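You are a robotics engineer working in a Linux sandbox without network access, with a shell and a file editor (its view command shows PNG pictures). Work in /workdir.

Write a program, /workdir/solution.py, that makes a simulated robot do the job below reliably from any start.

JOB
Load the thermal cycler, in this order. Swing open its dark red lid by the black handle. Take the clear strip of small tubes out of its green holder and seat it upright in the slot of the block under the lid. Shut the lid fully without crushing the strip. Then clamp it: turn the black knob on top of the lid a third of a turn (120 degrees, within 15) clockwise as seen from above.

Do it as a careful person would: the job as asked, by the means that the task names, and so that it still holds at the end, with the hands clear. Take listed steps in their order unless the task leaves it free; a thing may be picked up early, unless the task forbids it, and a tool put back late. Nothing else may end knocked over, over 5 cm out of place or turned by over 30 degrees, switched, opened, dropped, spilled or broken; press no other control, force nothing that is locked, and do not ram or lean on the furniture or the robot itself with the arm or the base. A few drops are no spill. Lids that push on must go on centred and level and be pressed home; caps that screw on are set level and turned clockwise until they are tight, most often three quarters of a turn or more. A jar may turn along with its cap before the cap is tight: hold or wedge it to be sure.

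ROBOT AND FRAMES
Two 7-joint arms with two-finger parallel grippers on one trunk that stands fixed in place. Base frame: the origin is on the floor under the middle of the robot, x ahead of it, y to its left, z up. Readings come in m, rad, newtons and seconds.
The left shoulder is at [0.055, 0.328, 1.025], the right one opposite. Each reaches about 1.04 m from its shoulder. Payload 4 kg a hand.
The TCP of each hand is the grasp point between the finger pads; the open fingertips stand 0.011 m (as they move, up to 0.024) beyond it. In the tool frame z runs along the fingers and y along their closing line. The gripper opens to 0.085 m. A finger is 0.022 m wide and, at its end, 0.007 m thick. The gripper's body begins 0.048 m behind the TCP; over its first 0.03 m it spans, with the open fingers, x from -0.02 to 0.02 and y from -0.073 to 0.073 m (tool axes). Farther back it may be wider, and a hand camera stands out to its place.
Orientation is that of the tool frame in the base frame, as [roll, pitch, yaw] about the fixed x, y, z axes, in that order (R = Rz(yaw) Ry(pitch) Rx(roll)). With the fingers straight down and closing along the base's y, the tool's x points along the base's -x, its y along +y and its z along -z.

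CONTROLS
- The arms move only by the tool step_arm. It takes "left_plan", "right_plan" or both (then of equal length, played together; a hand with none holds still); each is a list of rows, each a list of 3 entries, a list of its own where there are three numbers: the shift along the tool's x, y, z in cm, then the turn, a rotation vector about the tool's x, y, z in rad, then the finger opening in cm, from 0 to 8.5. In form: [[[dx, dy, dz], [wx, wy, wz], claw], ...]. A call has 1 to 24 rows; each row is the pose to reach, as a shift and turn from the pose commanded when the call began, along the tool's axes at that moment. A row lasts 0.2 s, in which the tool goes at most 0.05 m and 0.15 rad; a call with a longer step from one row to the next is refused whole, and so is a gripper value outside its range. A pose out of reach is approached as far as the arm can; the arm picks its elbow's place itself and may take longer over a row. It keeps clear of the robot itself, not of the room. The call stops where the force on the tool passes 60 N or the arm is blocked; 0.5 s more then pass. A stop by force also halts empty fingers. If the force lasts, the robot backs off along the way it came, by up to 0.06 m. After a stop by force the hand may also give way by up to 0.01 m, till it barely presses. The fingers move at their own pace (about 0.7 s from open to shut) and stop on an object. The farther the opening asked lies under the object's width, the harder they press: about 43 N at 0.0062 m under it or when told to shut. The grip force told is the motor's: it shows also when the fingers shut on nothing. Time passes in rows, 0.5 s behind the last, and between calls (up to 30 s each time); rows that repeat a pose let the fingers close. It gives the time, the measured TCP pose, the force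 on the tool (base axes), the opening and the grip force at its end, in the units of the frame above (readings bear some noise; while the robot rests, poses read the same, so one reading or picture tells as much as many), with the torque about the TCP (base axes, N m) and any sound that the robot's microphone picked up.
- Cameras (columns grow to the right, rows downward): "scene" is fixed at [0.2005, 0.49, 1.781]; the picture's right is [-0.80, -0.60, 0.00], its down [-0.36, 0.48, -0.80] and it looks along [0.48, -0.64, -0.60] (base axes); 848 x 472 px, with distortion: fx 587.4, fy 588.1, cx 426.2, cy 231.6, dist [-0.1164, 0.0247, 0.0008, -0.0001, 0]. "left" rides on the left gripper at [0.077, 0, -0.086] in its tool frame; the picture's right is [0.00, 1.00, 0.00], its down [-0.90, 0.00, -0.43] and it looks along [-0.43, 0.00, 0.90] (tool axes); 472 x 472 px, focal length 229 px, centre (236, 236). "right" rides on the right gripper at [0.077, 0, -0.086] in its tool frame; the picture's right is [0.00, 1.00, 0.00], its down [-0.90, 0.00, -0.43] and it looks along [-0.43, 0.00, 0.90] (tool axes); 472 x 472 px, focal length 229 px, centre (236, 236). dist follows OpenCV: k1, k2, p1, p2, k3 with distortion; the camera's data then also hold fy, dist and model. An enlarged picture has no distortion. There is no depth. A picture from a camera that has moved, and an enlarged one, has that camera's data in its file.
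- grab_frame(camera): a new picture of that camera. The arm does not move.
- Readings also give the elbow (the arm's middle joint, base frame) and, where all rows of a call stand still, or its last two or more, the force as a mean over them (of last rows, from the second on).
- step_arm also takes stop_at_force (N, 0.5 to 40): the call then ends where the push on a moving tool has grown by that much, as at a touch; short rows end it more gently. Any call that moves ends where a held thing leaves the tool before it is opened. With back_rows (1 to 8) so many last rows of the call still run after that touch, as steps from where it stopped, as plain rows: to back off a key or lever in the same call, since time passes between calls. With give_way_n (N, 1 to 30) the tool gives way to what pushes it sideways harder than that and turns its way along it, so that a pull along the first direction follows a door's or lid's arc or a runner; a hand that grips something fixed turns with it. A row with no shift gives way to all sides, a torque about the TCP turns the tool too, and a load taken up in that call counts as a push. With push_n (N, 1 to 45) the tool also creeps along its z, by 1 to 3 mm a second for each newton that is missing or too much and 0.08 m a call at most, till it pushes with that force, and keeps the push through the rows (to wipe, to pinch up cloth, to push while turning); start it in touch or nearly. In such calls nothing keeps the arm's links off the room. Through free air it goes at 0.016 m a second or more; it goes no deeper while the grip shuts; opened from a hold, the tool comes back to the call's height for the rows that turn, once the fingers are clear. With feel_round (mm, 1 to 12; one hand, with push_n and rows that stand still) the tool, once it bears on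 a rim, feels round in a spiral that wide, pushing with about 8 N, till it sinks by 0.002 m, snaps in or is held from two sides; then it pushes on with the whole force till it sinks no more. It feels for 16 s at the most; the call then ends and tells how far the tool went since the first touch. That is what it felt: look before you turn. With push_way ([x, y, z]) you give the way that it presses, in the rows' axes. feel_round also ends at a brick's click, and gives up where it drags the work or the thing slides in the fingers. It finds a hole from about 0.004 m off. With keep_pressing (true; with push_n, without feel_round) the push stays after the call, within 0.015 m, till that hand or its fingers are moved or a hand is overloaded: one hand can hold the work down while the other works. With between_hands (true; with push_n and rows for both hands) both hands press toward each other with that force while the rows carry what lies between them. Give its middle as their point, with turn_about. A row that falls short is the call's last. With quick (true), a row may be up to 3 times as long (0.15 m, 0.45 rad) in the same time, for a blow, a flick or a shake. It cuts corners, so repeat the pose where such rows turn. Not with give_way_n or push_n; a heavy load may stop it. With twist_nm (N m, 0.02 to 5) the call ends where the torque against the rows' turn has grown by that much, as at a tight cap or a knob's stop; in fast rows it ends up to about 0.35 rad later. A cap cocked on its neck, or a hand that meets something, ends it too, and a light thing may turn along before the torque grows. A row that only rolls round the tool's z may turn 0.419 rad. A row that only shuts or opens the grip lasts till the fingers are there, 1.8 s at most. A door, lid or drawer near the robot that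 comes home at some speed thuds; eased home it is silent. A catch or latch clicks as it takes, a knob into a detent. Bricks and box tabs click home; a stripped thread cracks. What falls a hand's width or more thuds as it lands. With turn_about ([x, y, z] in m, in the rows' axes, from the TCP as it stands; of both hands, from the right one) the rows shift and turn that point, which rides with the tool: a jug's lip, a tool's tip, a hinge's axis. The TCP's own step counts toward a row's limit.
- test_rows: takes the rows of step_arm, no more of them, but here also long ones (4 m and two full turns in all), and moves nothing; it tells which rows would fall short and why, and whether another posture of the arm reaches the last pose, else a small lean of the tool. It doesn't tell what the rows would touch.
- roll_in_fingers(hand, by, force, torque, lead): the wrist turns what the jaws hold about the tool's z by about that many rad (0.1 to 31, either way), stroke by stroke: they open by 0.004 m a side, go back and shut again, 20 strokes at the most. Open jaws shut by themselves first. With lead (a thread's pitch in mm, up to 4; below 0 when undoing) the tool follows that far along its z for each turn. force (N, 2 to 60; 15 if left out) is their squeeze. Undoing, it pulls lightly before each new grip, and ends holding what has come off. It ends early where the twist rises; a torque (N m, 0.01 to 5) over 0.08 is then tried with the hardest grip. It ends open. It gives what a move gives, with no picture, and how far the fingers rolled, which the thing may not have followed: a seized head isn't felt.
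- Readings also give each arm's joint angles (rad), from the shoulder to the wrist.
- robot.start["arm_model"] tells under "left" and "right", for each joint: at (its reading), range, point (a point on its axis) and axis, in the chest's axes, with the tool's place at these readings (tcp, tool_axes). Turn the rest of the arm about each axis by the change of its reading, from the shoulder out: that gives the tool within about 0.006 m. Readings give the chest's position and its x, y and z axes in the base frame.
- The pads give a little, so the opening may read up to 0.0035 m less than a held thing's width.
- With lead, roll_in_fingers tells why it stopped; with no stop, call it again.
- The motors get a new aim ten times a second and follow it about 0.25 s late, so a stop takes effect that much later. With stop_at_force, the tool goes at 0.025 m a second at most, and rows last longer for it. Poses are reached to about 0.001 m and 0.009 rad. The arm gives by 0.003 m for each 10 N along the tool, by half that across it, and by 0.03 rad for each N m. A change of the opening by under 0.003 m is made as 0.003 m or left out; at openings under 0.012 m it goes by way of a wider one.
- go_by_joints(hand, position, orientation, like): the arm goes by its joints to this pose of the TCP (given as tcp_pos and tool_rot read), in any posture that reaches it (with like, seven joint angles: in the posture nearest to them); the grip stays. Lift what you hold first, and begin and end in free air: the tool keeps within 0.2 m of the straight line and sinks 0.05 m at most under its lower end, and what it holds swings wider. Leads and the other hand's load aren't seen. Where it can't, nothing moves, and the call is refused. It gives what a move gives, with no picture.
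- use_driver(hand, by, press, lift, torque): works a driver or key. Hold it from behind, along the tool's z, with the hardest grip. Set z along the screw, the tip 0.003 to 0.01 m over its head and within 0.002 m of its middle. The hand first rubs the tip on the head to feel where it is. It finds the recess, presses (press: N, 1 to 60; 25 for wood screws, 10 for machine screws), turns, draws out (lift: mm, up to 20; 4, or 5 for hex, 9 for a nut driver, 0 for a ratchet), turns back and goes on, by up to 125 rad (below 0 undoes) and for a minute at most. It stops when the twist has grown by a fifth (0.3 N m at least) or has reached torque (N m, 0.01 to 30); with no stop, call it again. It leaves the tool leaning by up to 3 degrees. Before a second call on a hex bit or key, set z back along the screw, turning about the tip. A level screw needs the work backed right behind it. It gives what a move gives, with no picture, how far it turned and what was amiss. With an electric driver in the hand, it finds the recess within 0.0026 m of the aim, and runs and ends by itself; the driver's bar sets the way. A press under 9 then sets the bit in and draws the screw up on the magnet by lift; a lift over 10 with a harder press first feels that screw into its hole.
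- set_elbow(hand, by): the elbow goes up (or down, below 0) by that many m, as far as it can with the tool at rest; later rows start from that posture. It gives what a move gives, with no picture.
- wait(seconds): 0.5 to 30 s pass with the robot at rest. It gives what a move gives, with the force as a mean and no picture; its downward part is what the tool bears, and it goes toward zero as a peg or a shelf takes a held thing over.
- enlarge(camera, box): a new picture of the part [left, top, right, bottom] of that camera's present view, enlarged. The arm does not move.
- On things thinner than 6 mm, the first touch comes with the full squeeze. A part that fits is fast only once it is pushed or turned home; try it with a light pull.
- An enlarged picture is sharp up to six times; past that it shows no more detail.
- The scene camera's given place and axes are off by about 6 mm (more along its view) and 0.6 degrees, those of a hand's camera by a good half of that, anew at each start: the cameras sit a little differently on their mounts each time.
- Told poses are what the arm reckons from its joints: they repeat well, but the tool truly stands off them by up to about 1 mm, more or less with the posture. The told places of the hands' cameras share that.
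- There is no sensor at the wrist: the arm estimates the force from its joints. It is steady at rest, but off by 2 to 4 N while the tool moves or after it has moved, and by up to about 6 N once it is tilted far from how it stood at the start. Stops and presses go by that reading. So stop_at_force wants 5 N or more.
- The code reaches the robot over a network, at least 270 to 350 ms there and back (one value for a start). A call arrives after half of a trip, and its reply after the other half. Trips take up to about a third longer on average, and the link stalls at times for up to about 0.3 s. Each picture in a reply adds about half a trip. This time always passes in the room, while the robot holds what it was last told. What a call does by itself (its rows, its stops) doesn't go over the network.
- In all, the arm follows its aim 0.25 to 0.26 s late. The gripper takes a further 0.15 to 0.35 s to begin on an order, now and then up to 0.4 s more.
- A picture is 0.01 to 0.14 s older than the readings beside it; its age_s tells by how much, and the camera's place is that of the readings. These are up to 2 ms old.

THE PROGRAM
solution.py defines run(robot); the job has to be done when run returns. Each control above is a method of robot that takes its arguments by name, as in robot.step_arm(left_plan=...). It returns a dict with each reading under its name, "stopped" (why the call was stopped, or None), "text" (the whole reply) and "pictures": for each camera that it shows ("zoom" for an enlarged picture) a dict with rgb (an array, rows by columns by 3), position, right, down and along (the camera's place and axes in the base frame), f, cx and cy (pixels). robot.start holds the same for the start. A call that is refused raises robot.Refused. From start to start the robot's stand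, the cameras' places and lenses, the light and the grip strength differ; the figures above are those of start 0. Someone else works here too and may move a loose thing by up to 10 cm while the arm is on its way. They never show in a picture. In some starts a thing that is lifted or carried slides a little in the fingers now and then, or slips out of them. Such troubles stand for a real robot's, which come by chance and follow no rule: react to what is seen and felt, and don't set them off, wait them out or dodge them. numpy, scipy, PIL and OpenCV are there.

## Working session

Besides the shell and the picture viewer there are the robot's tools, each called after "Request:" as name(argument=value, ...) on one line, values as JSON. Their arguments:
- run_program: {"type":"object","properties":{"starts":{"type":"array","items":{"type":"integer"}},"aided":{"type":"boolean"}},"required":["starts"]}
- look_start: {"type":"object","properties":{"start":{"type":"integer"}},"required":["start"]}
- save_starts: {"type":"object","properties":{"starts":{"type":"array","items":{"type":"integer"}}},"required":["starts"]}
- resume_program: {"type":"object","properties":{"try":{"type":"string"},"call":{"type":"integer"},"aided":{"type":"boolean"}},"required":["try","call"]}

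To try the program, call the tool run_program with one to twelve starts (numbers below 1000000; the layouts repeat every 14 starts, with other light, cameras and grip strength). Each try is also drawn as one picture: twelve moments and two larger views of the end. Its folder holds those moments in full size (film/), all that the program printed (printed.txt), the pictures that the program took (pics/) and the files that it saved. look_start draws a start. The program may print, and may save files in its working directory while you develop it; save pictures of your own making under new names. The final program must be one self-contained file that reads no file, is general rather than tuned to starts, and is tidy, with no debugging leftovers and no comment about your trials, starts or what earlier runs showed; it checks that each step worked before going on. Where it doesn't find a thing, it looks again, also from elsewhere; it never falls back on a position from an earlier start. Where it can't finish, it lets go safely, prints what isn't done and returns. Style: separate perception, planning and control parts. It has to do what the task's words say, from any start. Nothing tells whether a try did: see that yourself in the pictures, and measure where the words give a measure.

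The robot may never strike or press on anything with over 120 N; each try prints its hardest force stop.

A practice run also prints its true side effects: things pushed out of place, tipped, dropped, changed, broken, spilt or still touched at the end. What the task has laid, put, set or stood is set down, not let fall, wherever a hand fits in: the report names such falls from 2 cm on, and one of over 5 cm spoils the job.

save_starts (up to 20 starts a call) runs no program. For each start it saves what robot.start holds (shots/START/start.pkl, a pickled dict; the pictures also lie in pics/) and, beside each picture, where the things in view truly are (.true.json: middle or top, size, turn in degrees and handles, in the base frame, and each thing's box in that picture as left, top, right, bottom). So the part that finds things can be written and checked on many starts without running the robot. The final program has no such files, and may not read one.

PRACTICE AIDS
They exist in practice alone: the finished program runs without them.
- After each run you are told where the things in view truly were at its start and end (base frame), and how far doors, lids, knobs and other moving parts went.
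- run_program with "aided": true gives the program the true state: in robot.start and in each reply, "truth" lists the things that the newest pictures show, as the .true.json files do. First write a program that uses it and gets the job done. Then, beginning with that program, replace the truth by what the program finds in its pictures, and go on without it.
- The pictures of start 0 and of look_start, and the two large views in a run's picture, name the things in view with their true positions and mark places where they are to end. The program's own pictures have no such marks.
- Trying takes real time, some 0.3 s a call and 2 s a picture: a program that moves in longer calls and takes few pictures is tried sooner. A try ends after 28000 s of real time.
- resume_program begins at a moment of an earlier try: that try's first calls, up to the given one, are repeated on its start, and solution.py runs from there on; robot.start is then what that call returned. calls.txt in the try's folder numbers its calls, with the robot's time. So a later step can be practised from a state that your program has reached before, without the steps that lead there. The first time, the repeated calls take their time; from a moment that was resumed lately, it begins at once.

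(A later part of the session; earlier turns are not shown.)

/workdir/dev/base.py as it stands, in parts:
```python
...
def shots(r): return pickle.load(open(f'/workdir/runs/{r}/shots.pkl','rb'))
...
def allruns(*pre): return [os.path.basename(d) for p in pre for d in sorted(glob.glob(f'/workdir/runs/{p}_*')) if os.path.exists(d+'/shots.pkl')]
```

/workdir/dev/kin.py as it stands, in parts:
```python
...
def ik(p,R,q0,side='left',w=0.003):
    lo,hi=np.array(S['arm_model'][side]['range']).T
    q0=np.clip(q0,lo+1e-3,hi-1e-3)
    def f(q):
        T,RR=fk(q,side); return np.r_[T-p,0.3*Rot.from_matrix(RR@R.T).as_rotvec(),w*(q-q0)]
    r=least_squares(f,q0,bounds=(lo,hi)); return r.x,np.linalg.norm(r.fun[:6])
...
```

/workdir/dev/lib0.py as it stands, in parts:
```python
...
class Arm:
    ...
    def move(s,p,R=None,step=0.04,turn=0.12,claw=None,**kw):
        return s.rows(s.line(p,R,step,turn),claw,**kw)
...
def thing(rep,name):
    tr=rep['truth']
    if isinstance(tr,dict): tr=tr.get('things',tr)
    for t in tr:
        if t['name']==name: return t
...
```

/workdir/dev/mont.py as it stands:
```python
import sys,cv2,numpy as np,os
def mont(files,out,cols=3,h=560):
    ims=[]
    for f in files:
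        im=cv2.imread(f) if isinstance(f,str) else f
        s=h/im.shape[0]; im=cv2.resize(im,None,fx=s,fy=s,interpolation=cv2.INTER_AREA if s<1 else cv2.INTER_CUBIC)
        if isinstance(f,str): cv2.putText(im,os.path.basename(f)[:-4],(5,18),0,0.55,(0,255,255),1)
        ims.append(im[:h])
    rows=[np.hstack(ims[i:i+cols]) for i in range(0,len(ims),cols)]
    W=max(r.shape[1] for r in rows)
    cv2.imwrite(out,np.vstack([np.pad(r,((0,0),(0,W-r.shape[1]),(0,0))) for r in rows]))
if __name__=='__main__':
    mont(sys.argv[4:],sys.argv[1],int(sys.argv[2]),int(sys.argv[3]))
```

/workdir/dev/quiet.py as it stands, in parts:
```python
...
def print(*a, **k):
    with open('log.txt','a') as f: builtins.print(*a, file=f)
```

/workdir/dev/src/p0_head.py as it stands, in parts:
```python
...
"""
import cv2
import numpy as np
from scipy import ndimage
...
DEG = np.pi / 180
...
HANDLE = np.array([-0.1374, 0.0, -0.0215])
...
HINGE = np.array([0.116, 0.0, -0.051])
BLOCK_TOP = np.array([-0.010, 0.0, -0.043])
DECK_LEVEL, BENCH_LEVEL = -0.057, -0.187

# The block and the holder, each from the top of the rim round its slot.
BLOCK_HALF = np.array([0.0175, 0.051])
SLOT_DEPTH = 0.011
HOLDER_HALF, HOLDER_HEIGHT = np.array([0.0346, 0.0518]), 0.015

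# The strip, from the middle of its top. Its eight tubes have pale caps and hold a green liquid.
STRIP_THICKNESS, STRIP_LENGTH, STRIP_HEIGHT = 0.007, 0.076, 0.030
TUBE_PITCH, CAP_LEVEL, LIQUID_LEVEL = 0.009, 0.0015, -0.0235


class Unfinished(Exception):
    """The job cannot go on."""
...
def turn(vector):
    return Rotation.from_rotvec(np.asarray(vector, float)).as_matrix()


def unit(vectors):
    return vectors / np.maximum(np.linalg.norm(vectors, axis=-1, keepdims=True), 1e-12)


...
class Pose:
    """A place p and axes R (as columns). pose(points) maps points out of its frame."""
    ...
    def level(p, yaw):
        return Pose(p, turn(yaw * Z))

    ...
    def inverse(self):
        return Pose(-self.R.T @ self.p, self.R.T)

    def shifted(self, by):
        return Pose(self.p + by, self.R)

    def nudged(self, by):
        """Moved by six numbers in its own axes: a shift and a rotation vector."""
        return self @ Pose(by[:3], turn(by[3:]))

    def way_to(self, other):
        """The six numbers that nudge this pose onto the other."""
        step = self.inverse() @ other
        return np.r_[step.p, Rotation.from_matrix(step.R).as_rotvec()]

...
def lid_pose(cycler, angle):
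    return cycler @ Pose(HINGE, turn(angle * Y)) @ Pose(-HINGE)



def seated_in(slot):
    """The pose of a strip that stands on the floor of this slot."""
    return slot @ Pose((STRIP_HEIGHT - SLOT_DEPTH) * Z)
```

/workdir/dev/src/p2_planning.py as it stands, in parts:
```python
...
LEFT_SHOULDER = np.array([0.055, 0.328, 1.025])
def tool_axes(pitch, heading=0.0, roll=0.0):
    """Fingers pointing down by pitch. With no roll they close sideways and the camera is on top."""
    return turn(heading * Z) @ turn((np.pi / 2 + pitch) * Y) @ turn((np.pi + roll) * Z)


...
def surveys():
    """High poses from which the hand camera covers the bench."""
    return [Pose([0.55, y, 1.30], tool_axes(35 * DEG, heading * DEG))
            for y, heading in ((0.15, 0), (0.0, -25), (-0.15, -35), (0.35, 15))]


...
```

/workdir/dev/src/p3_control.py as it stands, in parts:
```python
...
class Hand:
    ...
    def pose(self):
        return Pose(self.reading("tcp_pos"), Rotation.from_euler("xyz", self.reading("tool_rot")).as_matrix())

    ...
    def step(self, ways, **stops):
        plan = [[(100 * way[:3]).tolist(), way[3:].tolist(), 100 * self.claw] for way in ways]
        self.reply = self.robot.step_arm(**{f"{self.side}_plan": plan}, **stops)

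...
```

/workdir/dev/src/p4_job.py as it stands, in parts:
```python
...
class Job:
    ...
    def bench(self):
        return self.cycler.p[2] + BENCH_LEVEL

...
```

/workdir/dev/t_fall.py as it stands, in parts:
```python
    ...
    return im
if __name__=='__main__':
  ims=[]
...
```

View /workdir/my/a.png

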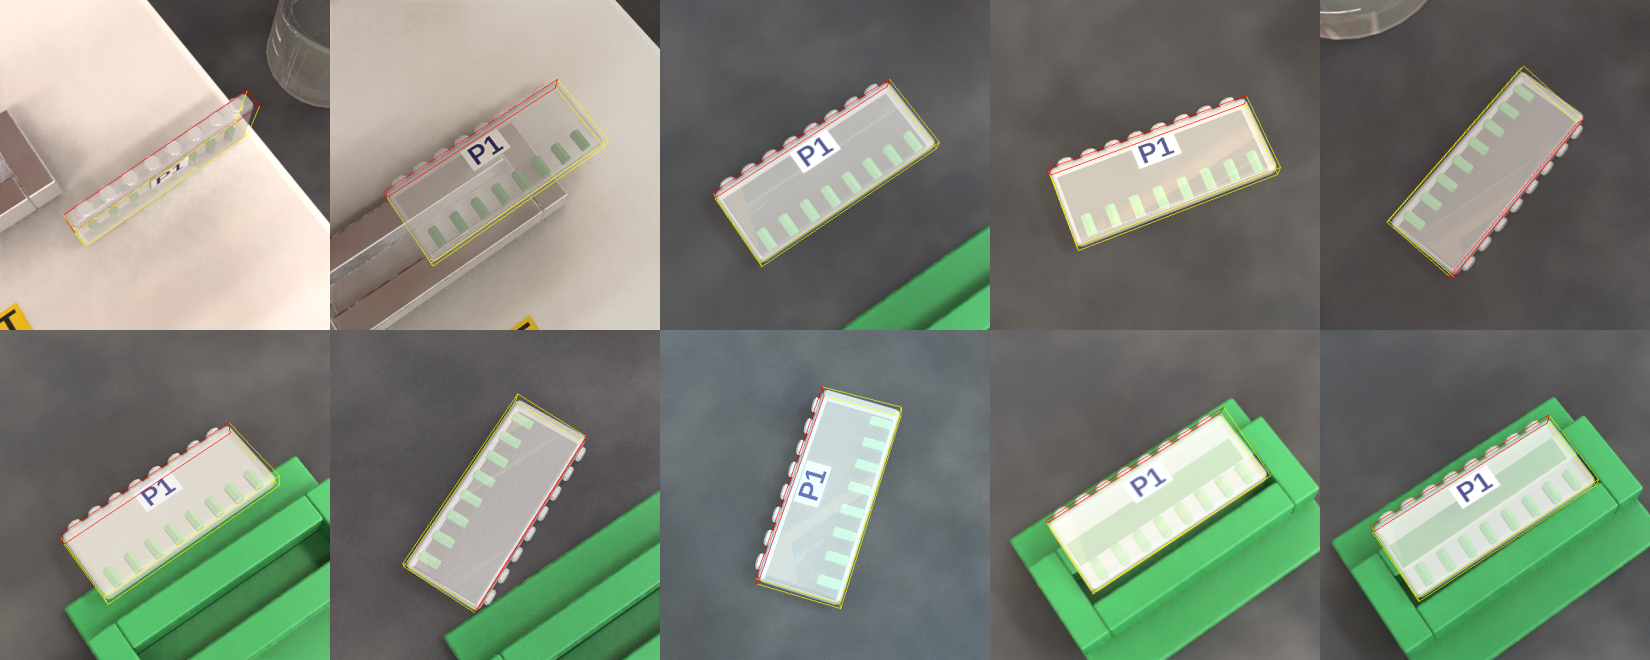

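```bash
cd /workdir/dev; cat > t_wrist.py <<'E'
import kin
from base import *
q0=np.array([-1.267, 0.03, -1.902, 1.477, 0.674, 0.934, -0.826])
def walk(q,a,b,n=12):
    w=a.way_to(b); e=0
    for k in range(1,n+1):
        P=a.nudged(w*k/n); q,e=kin.ik(P.p,P.R,q,w=0.001)
    return q,e
s=surveys()[0]
for spot in ([0.56,0.03,0.95],[0.72,-0.15,0.95],[0.8,0.09,1.07]):
  for h,p in ((0,30),(-30,55),(-90,55),(40,40),(-30,90),(-30,110),(60,70),(-120,70)):
    T=Pose(spot,tool_axes(p*DEG,h*DEG)); q,e=walk(q0,s,T)
    print(spot,h,p,q,round(e,3),'dist',round(np.linalg.norm(T(-0.3095*Z)-LEFT_SHOULDER),3))
T2=Pose([0.56,0.03,0.95],tool_axes(55*DEG,-30*DEG,60*DEG)); print(walk(q0,s,T2))
for r in allruns('008')[:1]:
    for sh in shots(r): print(sh['tag'],np.array(sh['last']['left_joint angles']) if 'left_joint angles' in sh['last'] else '')
E
python t_wrist.py
```

```text
[0.56, 0.03, 0.95] 0 30 [-1.52 -0.93 -1.91  2.04  0.44 -0.14 -1.44] 0.0 dist 0.389
[0.56, 0.03, 0.95] -30 55 [-2.44 -0.42 -2.85  1.87 -0.55  0.29  0.54] 0.0 dist 0.446
[0.56, 0.03, 0.95] -90 55 [-0.38  1.17 -1.53  1.46  0.85  1.05  0.58] 0.0 dist 0.549
[0.56, 0.03, 0.95] 40 40 [-1.73 -0.98 -2.13  1.38  0.1   0.96 -1.5 ] 0.0 dist 0.568
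[0.56, 0.03, 0.95] -30 90 [-2.35 -0.79 -2.5   1.09 -0.45  1.39  0.3 ] 0.0 dist 0.632
[0.56, 0.03, 0.95] -30 110 [-2.55 -1.12 -2.57  0.38 -0.46  2.04  0.14] 0.0 dist 0.725
[0.56, 0.03, 0.95] 60 70 [-2.08 -0.9  -2.24  1.06 -0.32  1.38 -1.39] 0.0 dist 0.635
[0.56, 0.03, 0.95] -120 70 [-0.1   1.17 -1.49  1.07  0.87  1.54  1.1 ] 0.0 dist 0.633
[0.72, -0.15, 0.95] 0 30 [-1.92 -1.12 -2.22  1.1   0.09  0.42 -1.09] 0.0 dist 0.626
[0.72, -0.15, 0.95] -30 55 [-2.38 -0.94 -2.76  0.89 -0.36  0.75  0.09] 0.0 dist 0.667
[0.72, -0.15, 0.95] -90 55 [-2.74 -1.31 -3.05  0.03 -0.65  1.52  1.12] 0.008 dist 0.751
[0.72, -0.15, 0.95] 40 40 [-2.25 -1.4  -3.05  0.03  0.79  1.56 -1.48] 0.047 dist 0.804
[0.72, -0.15, 0.95] -30 90 [-2.55 -1.26 -3.05  0.03 -0.09  1.66 -0.07] 0.08 dist 0.852
[0.72, -0.15, 0.95] -30 110 [-2.56 -1.27 -3.05  0.03 -0.13  1.82 -0.07] 0.154 dist 0.949
[0.72, -0.15, 0.95] 60 70 [-2.41 -1.28 -3.05  0.03  0.27  1.66 -1.67] 0.089 dist 0.864
[0.72, -0.15, 0.95] -120 70 [-2.68 -1.28 -3.05  0.03 -0.45  1.65  1.54] 0.073 dist 0.843
[0.8, 0.09, 1.07] 0 30 [-2.34 -0.71 -2.46  1.39 -0.05  0.17 -0.44] 0.0 dist 0.569
[0.8, 0.09, 1.07] -30 55 [-2.75 -0.79 -2.64  0.81 -0.66  1.06  0.56] 0.0 dist 0.679
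[0.8, 0.09, 1.07] -90 55 [-3.05 -1.18 -0.87  0.03 -2.9   1.77  1.28] 0.046 dist 0.805
[0.8, 0.09, 1.07] 40 40 [-2.44 -1.13 -2.21  0.33 -0.06  1.4  -1.1 ] 0.0 dist 0.728
[0.8, 0.09, 1.07] -30 90 [-2.86 -1.1  -3.05  0.03 -0.09  1.8   0.25] 0.086 dist 0.859
[0.8, 0.09, 1.07] -30 110 [-2.83 -1.12 -3.05  0.03 -0.    1.96  0.26] 0.157 dist 0.947
[0.8, 0.09, 1.07] 60 70 [-2.72 -1.12 -3.05  0.03  0.28  1.76 -1.33] 0.07 dist 0.837
[0.8, 0.09, 1.07] -120 70 [-3.01 -1.13 -3.05  0.03 -0.47  1.85  1.79] 0.1 dist 0.878
(array([-2.51, -0.42, -2.95,  1.87, -0.41,  0.27,  1.45]), np.float64(1.8292548382011304e-06))
3 find_cycler [-1.24  0.04 -1.88  1.48  0.69  0.94 -0.84]
5 find_cycler [-2.05 -0.7  -2.09  0.99 -0.05  0.91 -0.68]
7 find_cycler [-3.05 -0.37 -3.05  1.31 -0.8   0.76  0.99]
9 find_cycler [-2.3  -0.5  -2.08  1.12 -0.66  0.99 -1.  ]
11 find_cycler [-2.17 -0.47 -2.47  1.17  0.1   0.78  1.06]
13 open_lid/see_lid [-1.52 -0.78 -1.7   2.06  0.08 -0.27  0.69]
21 open_lid/swing_lid/see_lid [-2.13 -0.77 -1.96  1.29  0.26 -0.11  0.61]
23 load_strip/find_block [-2.11 -0.65 -2.11  1.36 -0.5   0.38 -0.05]
25 load_strip/strip_in_holder/find_holder/views [-1.66 -0.54 -1.8   1.7  -0.41  0.3  -0.14]
26 load_strip/strip_in_holder/find_holder/views/scene [-1.66 -0.54 -1.8   1.7  -0.41  0.3  -0.14]
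28 load_strip/strip_in_holder/find_holder/views [-1.17 -0.36 -1.23  1.48 -0.22  0.82 -0.16]
30 load_strip/strip_in_holder/find_holder/see_holder_near [-1.5  -1.42 -0.94  1.23 -1.28  1.22 -0.33]
31 load_strip/strip_in_holder/find_holder/see_holder_near [-1.5  -1.42 -0.94  1.23 -1.28  1.22 -0.33]
33 load_strip/strip_in_holder [-1.49 -1.61 -1.07  1.47 -1.45  1.04 -0.22]
36 load_strip/pick_up [-1.47 -1.7  -1.12  1.51 -1.5   0.97 -0.25]
39 load_strip/pick_up/see_held [-1.48 -1.66 -1.08  1.49 -1.47  1.   -0.25]
41 load_strip/carry/see_held [-1.95 -1.37 -1.07  0.9  -1.44  1.03 -0.28]
43 load_strip/carry/see_held [-2.18 -1.3  -1.25  1.23 -1.8   0.92  0.41]
45 load_strip/stand_in/carry/see_held [-2.18 -1.31 -1.26  1.24 -1.81  0.91  0.42]
51 load_strip/strip_on_block [-2.22 -1.25 -1.25  1.14 -1.71  0.98  0.34]
53 shut_lid/see_lid [-2.19 -1.37 -0.91  1.31 -2.17  0.78  2.06]
62 shut_lid/swing_lid/see_lid [-1.7  -1.56 -0.92  2.06 -2.04  1.08  2.27]
64 shut_lid/swing_lid/see_lid [-1.86 -1.39 -0.85  1.76 -2.02  1.    2.21]
66 shut_lid/swing_lid/see_lid [-2.18 -1.35 -0.93  1.29 -2.15  0.79  2.04]
68 shut_lid/swing_lid/see_lid [-1.7  -1.57 -0.93  2.07 -2.06  1.06  2.28]
71 clamp_lid/see_knob [-2.21 -1.18 -1.19  1.09 -1.64  1.07  0.28]
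79 clamp_lid/see_knob [-2.21 -1.18 -1.18  1.09 -1.66  1.08  0.28]
87 clamp_lid/see_knob [-2.21 -1.18 -1.18  1.09 -1.66  1.08  0.29]
```

```bash
cd /workdir/dev; mkdir -p old; cp -r src old/src_v1
python - <<'E'
import re
p='src/p0_head.py'; s=open(p).read()
s=s.replace('''import cv2
import numpy''','''from collections import namedtuple
from itertools import product

import cv2
import numpy''')
s=s.replace('''DECK_LEVEL, BENCH_LEVEL = -0.057, -0.187
''','''DECK_LEVEL, BENCH_LEVEL = -0.057, -0.187
BODY_FRONT, DECK_FRONT, OPEN_LID_FRONT, BODY_BACK, BODY_HALF_WIDTH = -0.24, -0.132, 0.05, 0.16, 0.13
CONTROLS_TOP, CONTROLS_HALF = np.array([-0.20, 0.0, -0.098]), np.array([0.022, 0.115])
''')
s=s.replace('''HOLDER_HALF, HOLDER_HEIGHT = np.array([0.0346, 0.0518]), 0.015
''','''HOLDER_HALF, HOLDER_RIM_HALF, HOLDER_HEIGHT = np.array([0.0346, 0.0518]), np.array([0.0175, 0.0518]), 0.015
''')
s=s.replace('''TUBE_PITCH, CAP_LEVEL, LIQUID_LEVEL = 0.009, 0.0015, -0.0235
''','''TUBE_PITCH, CAP_LEVEL, LIQUID_LEVEL = 0.009, 0.0015, -0.0235
STRIP_POINTS = np.array(list(product((-0.5, 0.5), np.linspace(-0.5, 0.5, 9), np.linspace(-1, 0, 7)))) \\
    * [STRIP_THICKNESS, STRIP_LENGTH, STRIP_HEIGHT]
''')
s=s.replace('''def unit(vectors):''','''def rotation_vector(axes):
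    return Rotation.from_matrix(axes).as_rotvec()


def unit(vectors):''')
s=s.replace("Rotation.from_matrix(step.R).as_rotvec()","rotation_vector(step.R)")
s=s.replace('''Pose(-HINGE)



def''','''Pose(-HINGE)


def''')
s=s.rstrip('\n')+'''


def stands_in(strip, slot):
    """Whether the strip stands on the floor of this slot, in which it may lean a little."""
    off = np.abs(seated_in(slot).way_to(turned_away(strip)))
    return np.all(off < [0.006, 0.004, 0.005, 3 * DEG, 10 * DEG, 6 * DEG])


'''
open(p,'w').write(s)
E
cat > src/p2_planning.py <<'E'

# ------------------------------------------------------------------------------ planning

LID_OPEN, KNOB_TURN = 76 * DEG, 120 * DEG
GRIP_PITCH = 30 * DEG
OPEN, FINGER_HALF_WIDTH = 0.085, 0.011
RIGHT_PARKING = np.array([0.30, -0.55, 1.18])
LEFT_ELBOW_OUT = [-1.87, -0.31, -2.18, 1.4, 0.06, 0.83, -0.45]
LEFT_SHOULDER = np.array([0.055, 0.328, 1.025])
WRIST, WRIST_REACH, WRIST_TURN = -0.31 * Z, 0.725, 135 * DEG
LIFT = 0.03

Move = namedtuple("Move", "effort grip width goal")


def tool_axes(pitch, heading=0.0, roll=0.0):
    """Fingers pointing down by pitch. With no roll they close sideways and the camera is on top."""
    return turn(heading * Z) @ turn((np.pi / 2 + pitch) * Y) @ turn((np.pi + roll) * Z)


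EASY_AXES = tool_axes(55 * DEG, -25 * DEG)


def backed(tool, distance):
    return tool @ Pose(-distance * Z)


def between(start, end, stride):
    """Poses on the straight way from start to end, at most stride and 0.12 rad apart."""
    way = start.way_to(end)
    count = max(1, int(np.ceil(max(np.linalg.norm(way[:3]) / stride, np.linalg.norm(way[3:]) / 0.12))))
    return [start.nudged(way * k / count) for k in range(1, count + 1)]


def bearing(point):
    """The heading from the shoulder to a point."""
    return np.arctan2(*(point - LEFT_SHOULDER)[1::-1])


def turned_away(thing):
    """A thing that looks the same from both sides, with its x pointing away from the shoulder."""
    return thing if thing.R[:2, 0] @ (thing.p - LEFT_SHOULDER)[:2] > 0 else thing @ Pose.level([0, 0, 0], np.pi)


def surveys():
    """High poses from which the hand camera covers the bench."""
    return [Pose([0.55, y, 1.30], tool_axes(35 * DEG, heading * DEG))
            for y, heading in ((0.15, 0), (0.0, -25), (-0.15, -35), (0.35, 15))]


def aimed_at(point, axes, distance, mount):
    """The tool's pose at which its camera has the point in the middle of its view."""
    return Pose(point - axes @ mount(distance * Z), axes)


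def lid_views(knob, mount):
    """Poses round the shut lid that differ enough to tell how the camera sits on the hand."""
    return [aimed_at(knob - 0.04 * X, tool_axes(pitch * DEG, heading * DEG, roll * DEG), distance, mount)
            for pitch, heading, roll, distance in
            ((35, 15, 0, 0.26), (35, -35, 0, 0.26), (45, -10, -75, 0.28), (40, 0, 90, 0.28))]


def looking_at(point, heading, back, up):
    return Pose.level(point, heading) @ Pose([-back, 0, up], tool_axes(GRIP_PITCH))


def handle_grip(cycler, angle):
    """One finger over the handle and one under it. The bar rolls between them as the lid swings."""
    axes = cycler.R @ tool_axes(15 * DEG - 0.2 * angle, 0, np.pi / 2)
    return backed(Pose(lid_pose(cycler, angle)(HANDLE), axes), 0.006)


def lid_swing(cycler, start, end):
    count = int(np.clip(abs(end - start) / (0.5 * DEG), 1, 24))
    return [handle_grip(cycler, angle) for angle in np.linspace(start, end, count + 1)[1:]]


def knob_grip(knob, heading):
    return Pose.level(knob, heading) @ Pose([-0.006, 0, 0.0255], tool_axes(28 * DEG))


def fingertip(opening):
    """How far the fingertips, which swing on links, stand beyond the TCP."""
    return np.sqrt(0.057 ** 2 - (opening / 2 - 0.0052) ** 2) - 0.032


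def opening_for(width):
    return min(width + 0.02, OPEN)


def hand_points(width):
    """Points on the outside of the hand round a thing of this width, in the tool's frame."""
    span, ring = opening_for(width) / 2, np.arange(0, 360, 30) * DEG
    tips = product(np.linspace(-1, 1, 3) * FINGER_HALF_WIDTH, (width / 2, span + 0.007), [fingertip(width)])
    fingers = product((-0.013, 0.013), [span + 0.01], [-0.005])
    links = product((-0.016, 0.016), [span + 0.022], [-0.026])
    body = product((-0.023, 0.023), (0, 0.025, 0.05, 0.076), (-0.046, -0.078))
    camera = [[0.097, 0.022, -0.072], [0.115, 0.022, -0.105], [0.092, 0.045, -0.15], [-0.067, 0.02, -0.11]]
    half = np.array([*tips, *fingers, *links, *body, *camera])
    wrist = [[0.05 * np.cos(a), 0.05 * np.sin(a), z] for a in ring for z in (-0.10, -0.16, -0.23, -0.31)]
    return np.r_[half, half * [1, -1, 1], wrist]


def effort(tool):
    """Small for a pose that is easy to take and to lift from. Infinite for one out of reach."""
    stretch = np.linalg.norm(tool(WRIST) + LIFT * Z - LEFT_SHOULDER) / WRIST_REACH
    twist = np.arccos(np.clip((np.sum(EASY_AXES * tool.R) - 1) / 2, -1, 1)) / WRIST_TURN
    return stretch ** 12 + twist ** 4 if max(stretch, twist) < 1 else np.inf


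class Terrain:
    """The heights of the bench, the open cycler and the holder, and the ways over them."""

    def __init__(self, cycler, block, holder):
        self.cycler, self.block = cycler, block
        self.bench = cycler.p[2] + BENCH_LEVEL
        self.side = np.sign(cycler.inverse()(holder.p)[1])
        self.boxes = [(cycler @ Pose(CONTROLS_TOP), CONTROLS_HALF), (block, BLOCK_HALF),
                      (holder, HOLDER_RIM_HALF), (holder.shifted(-SLOT_DEPTH * Z), HOLDER_HALF)]

    def heights(self, points, margin=0.0):
        """The highest ground within a margin of each point."""
        x, y, _ = self.cycler.inverse()(points).T
        x, over_body = x + margin, np.abs(y) < BODY_HALF_WIDTH + margin
        top = np.where(x > OPEN_LID_FRONT, 0.25, DECK_LEVEL + np.minimum(x - DECK_FRONT, 0)) + self.cycler.p[2]
        heights = np.where(over_body & (x > BODY_FRONT) & (x < BODY_BACK + 2 * margin), top, self.bench)
        for box, half in self.boxes:
            over_box = np.all(np.abs(box.inverse()(points)[..., :2]) < half + margin, axis=-1)
            heights = np.where(over_box, np.maximum(heights, box.p[2]), heights)
        return heights

    def gap(self, points, margin=0.0):
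        return np.min(points[..., 2] - self.heights(points, margin))

    def under(self, point):
        return np.r_[point[:2], self.heights(point)]

    def settled(self, strip):
        """A seen strip as it rests on the ground: square to the level if it is nearly so and lies lower."""
        steepest = max(np.r_[strip.R.T, -strip.R.T], key=lambda axis: axis[2])
        middle = Pose(-STRIP_HEIGHT / 2 * Z)
        poses = [strip]
        if steepest[2] > np.cos(20 * DEG):
            poses.append(Pose((strip @ middle).p, turn(np.cross(steepest, Z)) @ strip.R) @ middle.inverse())
        lowest = min((pose.shifted(-self.gap(pose(STRIP_POINTS)) * Z) for pose in poses),
                     key=lambda pose: pose(middle.p)[2])
        return lowest if abs(lowest(middle.p)[2] - strip(middle.p)[2]) < 0.007 else strip

    def viewpoint(self, spot, pitch, aside, mount):
        """A pose that looks at a spot from well above all that stands on the bench."""
        axes = tool_axes(pitch, bearing(spot) + aside)
        for distance in np.arange(0.28, 0.5, 0.02):
            tool = aimed_at(spot, axes, distance, mount)
            if tool.p[2] > self.bench + 0.14 and self.gap(tool(hand_points(OPEN)), 0.02) > 0.04:
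                break
        return tool

    def search_spots(self, near):
        """Places to look for a fallen strip: under a point first, then farther and farther from it."""
        places = [(-0.05, 0), (-0.29, 0)] + list(product((-0.29, -0.14, 0.0), (-0.40, -0.22, 0.22)))
        spots = [self.under(self.cycler([x, -self.side * y, 0])) for x, y in places]
        return [self.under(near)] + sorted(spots, key=lambda spot: np.linalg.norm((spot - near)[:2]))

    def route(self, poses, body, clearance):
        """Through the poses, as high as the body's points need, the wrist keeping within its turn."""
        keys = [np.r_[pose.p, rotation_vector(EASY_AXES.T @ pose.R)] for pose in poses]
        rows = [keys[0]]
        for start, end in zip(keys, keys[1:]):
            count = np.linalg.norm((end - start).reshape(2, 3), axis=1) / [0.025, 0.1]
            rows.extend(np.linspace(start, end, int(count.max()) + 2)[1:])
        rows = [Pose(row[:3], EASY_AXES @ turn(row[3:])) for row in rows]
        lack = np.array([max(clearance - self.gap(row(body), clearance), 0) for row in rows])
        order = np.arange(len(rows))
        rises = np.max(lack - 0.012 * np.abs(order[:, None] - order), axis=1)
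        return [row.shifted(rise * Z) for row, rise in zip(rows, rises)] + poses[-1:]

    def carry_places(self, start, end):
        """Between bench and deck: low over the bench, and up or down beside the cycler, clear of its controls."""
        low, high = sorted((self.cycler.inverse()(point) for point in (start, end)), key=lambda place: place[2])
        if not low[2] < DECK_LEVEL < high[2]:
            return []
        lane = self.side * 0.22
        places = [[low[0], lane, low[2]]] if self.side * low[1] < abs(lane) else []
        places.append([-0.10, lane, 0.01])
        return list(self.cycler(places if start[2] < end[2] else places[::-1]))

    def resting_places(self):
        """Free level places near the robot where the strip can be laid or stood for a new grip."""
        attitudes = [turn(yaw * DEG * Z) @ turn(np.pi / 2 * Y) for yaw in range(0, 360, 15)]
        attitudes += [turn(yaw * DEG * Z) for yaw in (-30, 0)]
        for place, axes in product(((-0.30, 0.02, BENCH_LEVEL), (-0.30, 0.10, BENCH_LEVEL), (-0.08, 0, DECK_LEVEL)),
                                   attitudes):
            ground = self.cycler(np.multiply(place, [1, self.side, 1]))
            strip = Pose(ground, axes) @ Pose(STRIP_HEIGHT / 2 * Z)
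            strip = strip.shifted((ground[2] - strip(STRIP_POINTS)[:, 2].min()) * Z)
            if self.gap(strip(STRIP_POINTS), 0.015) > -0.001:
                yield strip


def strip_grips(strip):
    """Grips across each level axis of the strip, with the lowest corner of the pads well down on it."""
    down = min(0.014, (STRIP_THICKNESS / 2 - 0.001) / max(abs(strip.R[2, 0]), 0.01))
    for axis, width, depth in ((Y, STRIP_LENGTH, 0.002), (Y, STRIP_LENGTH, STRIP_HEIGHT / 2),
                               (Z, STRIP_HEIGHT, STRIP_HEIGHT / 2), (X, STRIP_THICKNESS, 0.002)):
        across = strip.R @ axis
        if abs(across[2]) > 0.5:
            continue
        up = unit(Z - across[2] * across)
        for closing, pitch in product((across, -across), np.arange(20, 161, 5) * DEG):
            along = np.cos(pitch) * np.cross(closing, up) - np.sin(pitch) * up
            axes = np.c_[np.cross(closing, along), closing, along]
            corner = [-np.copysign(FINGER_HALF_WIDTH, axes[2, 0]), 0, fingertip(width)]
            yield Pose(strip(-depth * Z) - down * up - axes @ corner, axes), width


def best_move(strip, goals, terrain):
    """The easiest way to take the strip and bring it to one of the (pose, further effort) goals, or None."""
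    moves = []
    for grip, width in strip_grips(strip):
        taking, points = effort(grip), hand_points(width)
        if taking == np.inf or terrain.gap(grip(points), 0.002) < -0.001:
            continue
        for (goal, further), flip in product(goals, (0, np.pi)):
            goal = goal @ Pose.level([0, 0, 0], flip)
            tool = goal @ strip.inverse() @ grip
            total = taking + effort(tool) + further(tool)
            if total < np.inf and terrain.gap(tool(points), 0.004) > -0.004:
                moves.append(Move(total, grip, width, goal))
    return min(moves, key=lambda move: move.effort, default=None)


def move_to_block(strip, terrain):
    """The easiest way to seat the strip in one grip, or None."""
    def off_pitch(tool):
        return 20 * (tool.R[2, 2] + np.sin(GRIP_PITCH)) ** 2

    return best_move(strip, [(seated_in(terrain.block), off_pitch)], terrain)


def move_to_regrip(strip, terrain):
    """The easiest way to put the strip down so that the next grip can seat it, or None."""
    sequels = [(place, move_to_block(place, terrain)) for place in terrain.resting_places()]
    goals = [(place, lambda tool, rest=move.effort: rest) for place, move in sequels if move]
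    return best_move(strip, goals, terrain)

E
cat > t_plan.py <<'E'
from base import *
def world(k):
    c=Pose([*k,1.097]); return Terrain(c,c@Pose(BLOCK_TOP),Pose([k[0]-0.29,k[1]-0.24,0.925]))
def desc(T):
    z=T.R[:,2]; return 'p%.0f h%.0f tw%.0f d%.3f'%(np.arcsin(-z[2])/DEG,np.arctan2(z[1],z[0])/DEG,np.linalg.norm(rotation_vector(EASY_AXES.T@T.R))/DEG,np.linalg.norm(T(WRIST)-LEFT_SHOULDER))
def put(t,xy,yaw,lean):
    s=Pose(t.cycler([*xy,0]),turn(yaw*DEG*Z)@turn(lean*DEG*Y))@Pose(0.015*Z); return s.shifted(-t.gap(s(STRIP_POINTS))*Z)
if __name__=='__main__':
  for k in ((0.85,0.09),(0.9,0.09)):
    t=world(k); h=t.boxes[2][0]
    t0=time.time(); m=move_to_block(seated_in(h),t); print('normal',desc(m.grip),(m.grip.p-seated_in(h).p)*1000,m.width,round(m.effort,2),round(time.time()-t0,2))
    t0=time.time(); seq=[(p,move_to_block(p,t)) for p in t.resting_places()]; print(len(seq),round(time.time()-t0,2))
    for p,m in seq:
        if m: print('  ',t.cycler.inverse()(p(-0.015*Z)),'caps',round(np.arctan2(p.R[1,2],p.R[0,2])/DEG),round(p.R[2,2]),desc(m.grip),round(m.effort,2))
E
python t_plan.py
```

```text
normal p30 h-0 tw35 d0.535 [-7.16  0.    0.83] 0.076 0.16 0.04
68 2.91
   [-0.3  -0.02 -0.18] caps -150 0 p60 h30 tw134 d0.519 1.11
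   [-0.3  -0.02 -0.18] caps -135 0 p60 h45 tw122 d0.560 0.83
   [-0.3  -0.02 -0.18] caps -120 0 p60 h60 tw111 d0.601 0.68
   [-0.3  -0.02 -0.18] caps -105 0 p60 h75 tw100 d0.640 0.66
   [-0.3  -0.02 -0.17] caps 0 1 p30 h-30 tw25 d0.292 0.13
   [-0.3  -0.02 -0.17] caps 0 1 p30 h-0 tw35 d0.346 0.13
   [-0.3  -0.1  -0.18] caps -150 0 p60 h30 tw134 d0.575 1.16
   [-0.3  -0.1  -0.18] caps -135 0 p60 h45 tw122 d0.616 0.95
   [-0.3  -0.1  -0.18] caps -120 0 p60 h60 tw111 d0.657 0.91
   [-0.3  -0.1  -0.18] caps -105 0 p65 h75 tw97 d0.685 1.05
   [-0.3  -0.1  -0.17] caps 0 1 p30 h-30 tw25 d0.333 0.13
   [-0.3  -0.1  -0.17] caps 0 1 p30 h-0 tw35 d0.409 0.13
   [-0.08  0.   -0.05] caps -135 0 p35 h45 tw132 d0.709 4.79
   [-0.08  0.   -0.04] caps 0 1 p30 h-30 tw25 d0.527 0.16
   [-0.08  0.   -0.04] caps 0 1 p30 h-0 tw35 d0.539 0.17
normal p30 h-0 tw35 d0.559 [-7.16  0.    0.83] 0.076 0.33 0.04
68 2.94
   [-0.3  -0.02 -0.18] caps -150 0 p60 h30 tw134 d0.554 1.26
   [-0.3  -0.02 -0.18] caps -135 0 p60 h45 tw122 d0.595 1.02
   [-0.3  -0.02 -0.18] caps -120 0 p60 h60 tw111 d0.636 0.93
   [-0.3  -0.02 -0.18] caps -105 0 p65 h75 tw97 d0.669 1.0
   [-0.3  -0.02 -0.17] caps 0 1 p30 h-30 tw25 d0.337 0.28
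   [-0.3  -0.02 -0.17] caps 0 1 p30 h-0 tw35 d0.380 0.29
   [-0.3  -0.1  -0.18] caps -150 0 p60 h30 tw134 d0.607 1.35
   [-0.3  -0.1  -0.18] caps -135 0 p60 h45 tw122 d0.648 1.21
   [-0.3  -0.1  -0.18] caps -120 0 p65 h60 tw108 d0.686 1.3
   [-0.3  -0.1  -0.18] caps -105 0 p70 h75 tw94 d0.710 1.77
   [-0.3  -0.1  -0.17] caps 0 1 p30 h-30 tw25 d0.373 0.28
   [-0.3  -0.1  -0.17] caps 0 1 p30 h-0 tw35 d0.438 0.29
   [-0.08  0.   -0.04] caps 0 1 p30 h-30 tw25 d0.572 0.36
   [-0.08  0.   -0.04] caps 0 1 p30 h-0 tw35 d0.580 0.37
```

```bash
cd /workdir/dev; sed -i 's/0.725, 135 \* DEG/0.725, 150 * DEG/; s/EASY_AXES = tool_axes(55 \* DEG, -25 \* DEG)/EASY_AXES = tool_axes(55 * DEG, -15 * DEG)/' src/p2_planning.py
cat > t_cover.py <<'E'
from t_plan import *
from multiprocessing import Pool
def job(a):
    k,xy,lean=a; t=world(k)
    global GO
    seq=[(p,move_to_block(p,t)) for p in t.resting_places()]
    goals=[(p,lambda tool,r=m.effort:r) for p,m in seq if m]
    out=''
    for yaw in range(-180,180,15):
        s=put(t,xy,yaw,lean)
        m=move_to_block(s,t)
        if m: out+='D'; continue
        m=best_move(s,goals,t)
        if m: out+={0.076:'e',0.03:'t',0.007:'f'}[m.width]; continue
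        any_=any(effort(g)<np.inf and t.gap(g(hand_points(w)),0.002)>-0.001 for g,w in strip_grips(s))
        out+='?' if any_ else '.'
    return f'{k} {xy} lean{lean}'.ljust(42)+out
if __name__=='__main__':
    A=[(k,xy,lean) for k in ((0.9,0.09),) for lean in (90,0,180) for xy in ((-0.29,-0.24),(-0.22,-0.24),(-0.10,-0.24),(-0.05,-0.3),(-0.10,-0.18),(-0.2,-0.17),(-0.35,-0.24),(-0.27,0.0),(-0.08,-0.08),(-0.01,0),(-0.01,-0.09),(0.025,0))]
    with Pool(os.cpu_count()) as P:
        for l in P.map(job,A): print(l)
E
nproc; time python t_cover.py
```

```text
2
(0.9, 0.09) (-0.29, -0.24) lean90         etDtttttteettttttDDDDeee
(0.9, 0.09) (-0.22, -0.24) lean90         ettttttteeeettttttteDeee
(0.9, 0.09) (-0.1, -0.24) lean90          ee.ttttt.????..ttttt.eee
(0.9, 0.09) (-0.05, -0.3) lean90          ...ttt...???...ttt...eee
(0.9, 0.09) (-0.1, -0.18) lean90          ........................
(0.9, 0.09) (-0.2, -0.17) lean90          .eD...ttt....?t...ttt...
(0.9, 0.09) (-0.35, -0.24) lean90         eeDtttttteteeettttttDeee
(0.9, 0.09) (-0.27, 0.0) lean90           eeDDDtttttt?e?ttttttDeee
(0.9, 0.09) (-0.08, -0.08) lean90         eettttttt????tttttttDeee
(0.9, 0.09) (-0.01, 0) lean90             eettttttt?????tttttteeee
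(0.9, 0.09) (-0.01, -0.09) lean90         .etttttt????.?tttttteeee
(0.9, 0.09) (0.025, 0) lean90             .e.........???.........e
(0.9, 0.09) (-0.29, -0.24) lean0          DDDffDDDDDDDDDDffDDDDDDD
(0.9, 0.09) (-0.22, -0.24) lean0          DDfffffDDDDDDDfffffDDDDD
(0.9, 0.09) (-0.1, -0.24) lean0           DD.fffff.DDDDD.fffff.DDD
(0.9, 0.09) (-0.05, -0.3) lean0           ...fff...DDD...fff...DDD
(0.9, 0.09) (-0.1, -0.18) lean0           ........................
(0.9, 0.09) (-0.2, -0.17) lean0           .....ffff........ffff...
(0.9, 0.09) (-0.35, -0.24) lean0          DDDfDDDDDDDDDDDfDDDDDDDD
(0.9, 0.09) (-0.27, 0.0) lean0            DDDfffffffDDDDDfffffffDD
(0.9, 0.09) (-0.08, -0.08) lean0          DDDffffDDDDDDDDffffDDDDD
(0.9, 0.09) (-0.01, 0) lean0              DDDfffffDDDDDDDfffffDDDD
(0.9, 0.09) (-0.01, -0.09) lean0          DDffffffDDDDDDffffffDDDD
(0.9, 0.09) (0.025, 0) lean0              DD.........DDD.........D
(0.9, 0.09) (-0.29, -0.24) lean180        ???..??????????..???????
(0.9, 0.09) (-0.22, -0.24) lean180        ??....??..????....??..??
(0.9, 0.09) (-0.1, -0.24) lean180         ?........????........???
(0.9, 0.09) (-0.05, -0.3) lean180         .........???.........???
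(0.9, 0.09) (-0.1, -0.18) lean180         ........................
(0.9, 0.09) (-0.2, -0.17) lean180         ........................
(0.9, 0.09) (-0.35, -0.24) lean180        ??.......?.???.......?.?
(0.9, 0.09) (-0.27, 0.0) lean180          ??..?????..???..?????..?
(0.9, 0.09) (-0.08, -0.08) lean180        ???....????????....?????
(0.9, 0.09) (-0.01, 0) lean180            ???.....???????.....????
(0.9, 0.09) (-0.01, -0.09) lean180        ........??..........??..
(0.9, 0.09) (0.025, 0) lean180            ........................
real	1m38.038s
user	2m58.680s
sys	0m0.067s
```

```bash
cd /workdir/dev; python - <<'E'
p='src/p2_planning.py'; s=open(p).read()
a=s.index('def effort(tool)'); b=s.index('class Terrain')
s=s[:a]+'''def effort(tools):
    """Small for poses that are easy to take and to lift from, and infinite for those out of reach."""
    stretch = np.linalg.norm(tools.p + tools.R @ WRIST + LIFT * Z - LEFT_SHOULDER, axis=-1) / WRIST_REACH
    twist = np.arccos(np.clip((np.sum(EASY_AXES * tools.R, axis=(-2, -1)) - 1) / 2, -1, 1)) / WRIST_TURN
    return np.where(np.maximum(stretch, twist) < 1, stretch ** 12 + twist ** 4, np.inf)


'''+s[b:]
a=s.index('def strip_grips')
s=s[:a]+'''def strip_grips(strip):
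    """Grips across each level axis of the strip, with the lowest corner of the pads well down on it."""
    down = min(0.014, (STRIP_THICKNESS / 2 - 0.001) / max(abs(strip.R[2, 0]), 0.01))
    middle, top = -STRIP_HEIGHT / 2 * Z, -0.002 * Z
    holds = [(Y, STRIP_LENGTH, top), (Y, STRIP_LENGTH, middle)]
    holds += [(axis, width, point + aside * Y) for aside in (-0.022, 0, 0.022)
              for axis, width, point in ((Z, STRIP_HEIGHT, middle), (X, STRIP_THICKNESS, top))]
    for (axis, width, point), sign in product(holds, (1, -1)):
        closing = sign * strip.R @ axis
        if abs(closing[2]) < 0.5:
            up = unit(Z - closing[2] * closing)
            level = np.cross(closing, up)
            for pitch in np.arange(30, 151, 5) * DEG:
                axes = np.c_[np.sin(pitch) * level + np.cos(pitch) * up, closing, np.cos(pitch) * level - np.sin(pitch) * up]
                corner = [-np.copysign(FINGER_HALF_WIDTH, axes[2, 0]), 0, fingertip(width)]
                yield Pose(strip(point) - down * up - axes @ corner, axes), width


def best_move(strip, goals, terrain):
    """The easiest way to bring the strip to one of the goals, each a pose and the effort left there. Or None."""
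    hands = {width: hand_points(width) for width in (STRIP_LENGTH, STRIP_HEIGHT, STRIP_THICKNESS)}
    grips = [(grip, width) for grip, width in strip_grips(strip)
             if effort(grip) < np.inf and terrain.gap(grip(hands[width]), 0.002) > -0.001]
    if not grips:
        return None
    takes = Pose([grip.p for grip, _ in grips], [grip.R for grip, _ in grips])
    moves = []
    for (goal, rest), flip in product(goals, (0, np.pi)):
        goal = goal @ Pose.level([0, 0, 0], flip)
        puts = goal @ strip.inverse() @ takes
        off_pitch = 20 * goal.R[2, 2] * (puts.R[:, 2, 2] + np.sin(GRIP_PITCH)) ** 2
        totals = effort(takes) + effort(puts) + off_pitch + rest
        moves += [Move(total, *grip, goal) for total, grip in zip(totals, grips) if total < np.inf]
    for move in sorted(moves, key=lambda move: move.effort):
        if terrain.gap((move.goal @ strip.inverse() @ move.grip)(hands[move.width]), 0.004) > -0.004:
            return move
    return None


def next_move(strip, terrain):
    """The first of the fewest moves that seat the strip in the block, or None."""
    goals = [(seated_in(terrain.block), 0)]
    for regrips in range(3):
        if regrips:
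            sequels = [(place, best_move(place, goals, terrain)) for place in terrain.resting_places()]
            goals = [(place, sequel.effort) for place, sequel in sequels if sequel]
        move = best_move(strip, goals, terrain)
        if move:
            return move
    return None

'''
s=s.replace("lane = self.side * 0.22","lane = self.side * 0.24").replace("places.append([-0.10, lane, 0.01])","places.append([-0.13, lane, 0.01])").replace("(-0.40, -0.22, 0.22)","(-0.40, -0.24, 0.24)")
open(p,'w').write(s)
E
cat > t_cover.py <<'E'
from t_plan import *
for k in ((0.9,0.09),):
    t=world(k); G=[[(seated_in(t.block),0)]]
    for _ in range(2):
        t0=time.time(); seq=[(p,best_move(p,G[-1],t)) for p in t.resting_places()]; G.append([(p,m.effort) for p,m in seq if m]); print(len(G[-1]),round(time.time()-t0,1),[(round(t.cycler.inverse()(p(-0.015*Z))[1],2),round(np.arctan2(p.R[1,2],p.R[0,2])/DEG)) for p,_ in G[-1]] if len(G)==2 else '')
    for lean in (90,0):
      for xy in ((-0.29,-0.24),(-0.22,-0.24),(-0.13,-0.24),(-0.08,-0.24),(-0.05,-0.3),(-0.10,-0.20),(-0.10,-0.18),(-0.2,-0.17),(-0.35,-0.24),(-0.27,0.0),(-0.08,-0.08),(-0.01,0),(-0.01,-0.09),(0.025,0)):
        out=''
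        for yaw in range(-180,180,15):
            s=put(t,xy,yaw,lean); c='.'
            for i,g in enumerate(G):
                m=best_move(s,g,t)
                if m: c='D' if i==0 else {0.076:'eE',0.03:'tT',0.007:'fF'}[m.width][i-1]; break
            out+=c
        print(f'{k} {xy} lean{lean}'.ljust(42)+out,flush=True)
E
time python t_cover.py
```

```text
34 1.6 [(np.float64(-0.02), 105), (np.float64(-0.02), 120), (np.float64(-0.02), 135), (np.float64(-0.02), 150), (np.float64(-0.02), 165), (np.float64(-0.02), 180), (np.float64(-0.02), -165), (np.float64(-0.02), -150), (np.float64(-0.02), -135), (np.float64(-0.02), -120), (np.float64(-0.02), -105), (np.float64(-0.02), 0), (np.float64(-0.02), 0), (np.float64(-0.1), 105), (np.float64(-0.1), 120), (np.float64(-0.1), 135), (np.float64(-0.1), 150), (np.float64(-0.1), 165), (np.float64(-0.1), 180), (np.float64(-0.1), -165), (np.float64(-0.1), -150), (np.float64(-0.1), -135), (np.float64(-0.1), -120), (np.float64(-0.1), -105), (np.float64(-0.1), 0), (np.float64(-0.1), 0), (np.float64(0.0), 135), (np.float64(0.0), 150), (np.float64(0.0), 165), (np.float64(0.0), 180), (np.float64(0.0), -165), (np.float64(0.0), -150), (np.float64(0.0), 0), (np.float64(0.0), 0)]
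64 2.2 
(0.9, 0.09) (-0.29, -0.24) lean90         DDDtttttteettttttDDDDDDD
(0.9, 0.09) (-0.22, -0.24) lean90         DDtttttteeeettttttteDDeD
(0.9, 0.09) (-0.13, -0.24) lean90         DettttttEEEEEEtttttt.DDD
(0.9, 0.09) (-0.08, -0.24) lean90         e..tttt...EEE..tttt...DD
(0.9, 0.09) (-0.05, -0.3) lean90          ...ttt...EEE...ttt...eee
(0.9, 0.09) (-0.1, -0.2) lean90           .e.....t.....E.....t....
(0.9, 0.09) (-0.1, -0.18) lean90          ........................
(0.9, 0.09) (-0.2, -0.17) lean90          .DD...ttt....tt...ttt...
(0.9, 0.09) (-0.35, -0.24) lean90         DDDtttttteteeettttttDDDD
(0.9, 0.09) (-0.27, 0.0) lean90           DDDDDtttttteeettttttDDDD
(0.9, 0.09) (-0.08, -0.08) lean90         DDtttttttEEEEtttttttDDDD
(0.9, 0.09) (-0.01, 0) lean90             Detttttt.EEEEEtttttt.eDD
(0.9, 0.09) (-0.01, -0.09) lean90         .etttttt.EEE..tttttt.eee
(0.9, 0.09) (0.025, 0) lean90             .e.....................e
(0.9, 0.09) (-0.29, -0.24) lean0          DDDffDDDDDDDDDDffDDDDDDD
(0.9, 0.09) (-0.22, -0.24) lean0          DDfffffDDDDDDDfffffDDDDD
(0.9, 0.09) (-0.13, -0.24) lean0          DDffffff.DDDDDffffff.DDD
(0.9, 0.09) (-0.08, -0.24) lean0          D..ffff..DDDD..ffff..DDD
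(0.9, 0.09) (-0.05, -0.3) lean0           ...fff...DDD...fff...DDD
(0.9, 0.09) (-0.1, -0.2) lean0            .D.....f.....D.....f....
(0.9, 0.09) (-0.1, -0.18) lean0           ........................
(0.9, 0.09) (-0.2, -0.17) lean0           .....ffff........ffff...
(0.9, 0.09) (-0.35, -0.24) lean0          DDDfDDDDDDDDDDDfDDDDDDDD
(0.9, 0.09) (-0.27, 0.0) lean0            DDDfffffffDDDDDfffffffDD
(0.9, 0.09) (-0.08, -0.08) lean0          DDffffffDDDDDDffffffDDDD
(0.9, 0.09) (-0.01, 0) lean0              DD.fffff.DDDDD.fffff.DDD
(0.9, 0.09) (-0.01, -0.09) lean0          D.ffffff.DDDD.ffffff.DDD
(0.9, 0.09) (0.025, 0) lean0              D...........D...........
real	0m27.407s
user	0m27.483s
sys	0m0.094s
```

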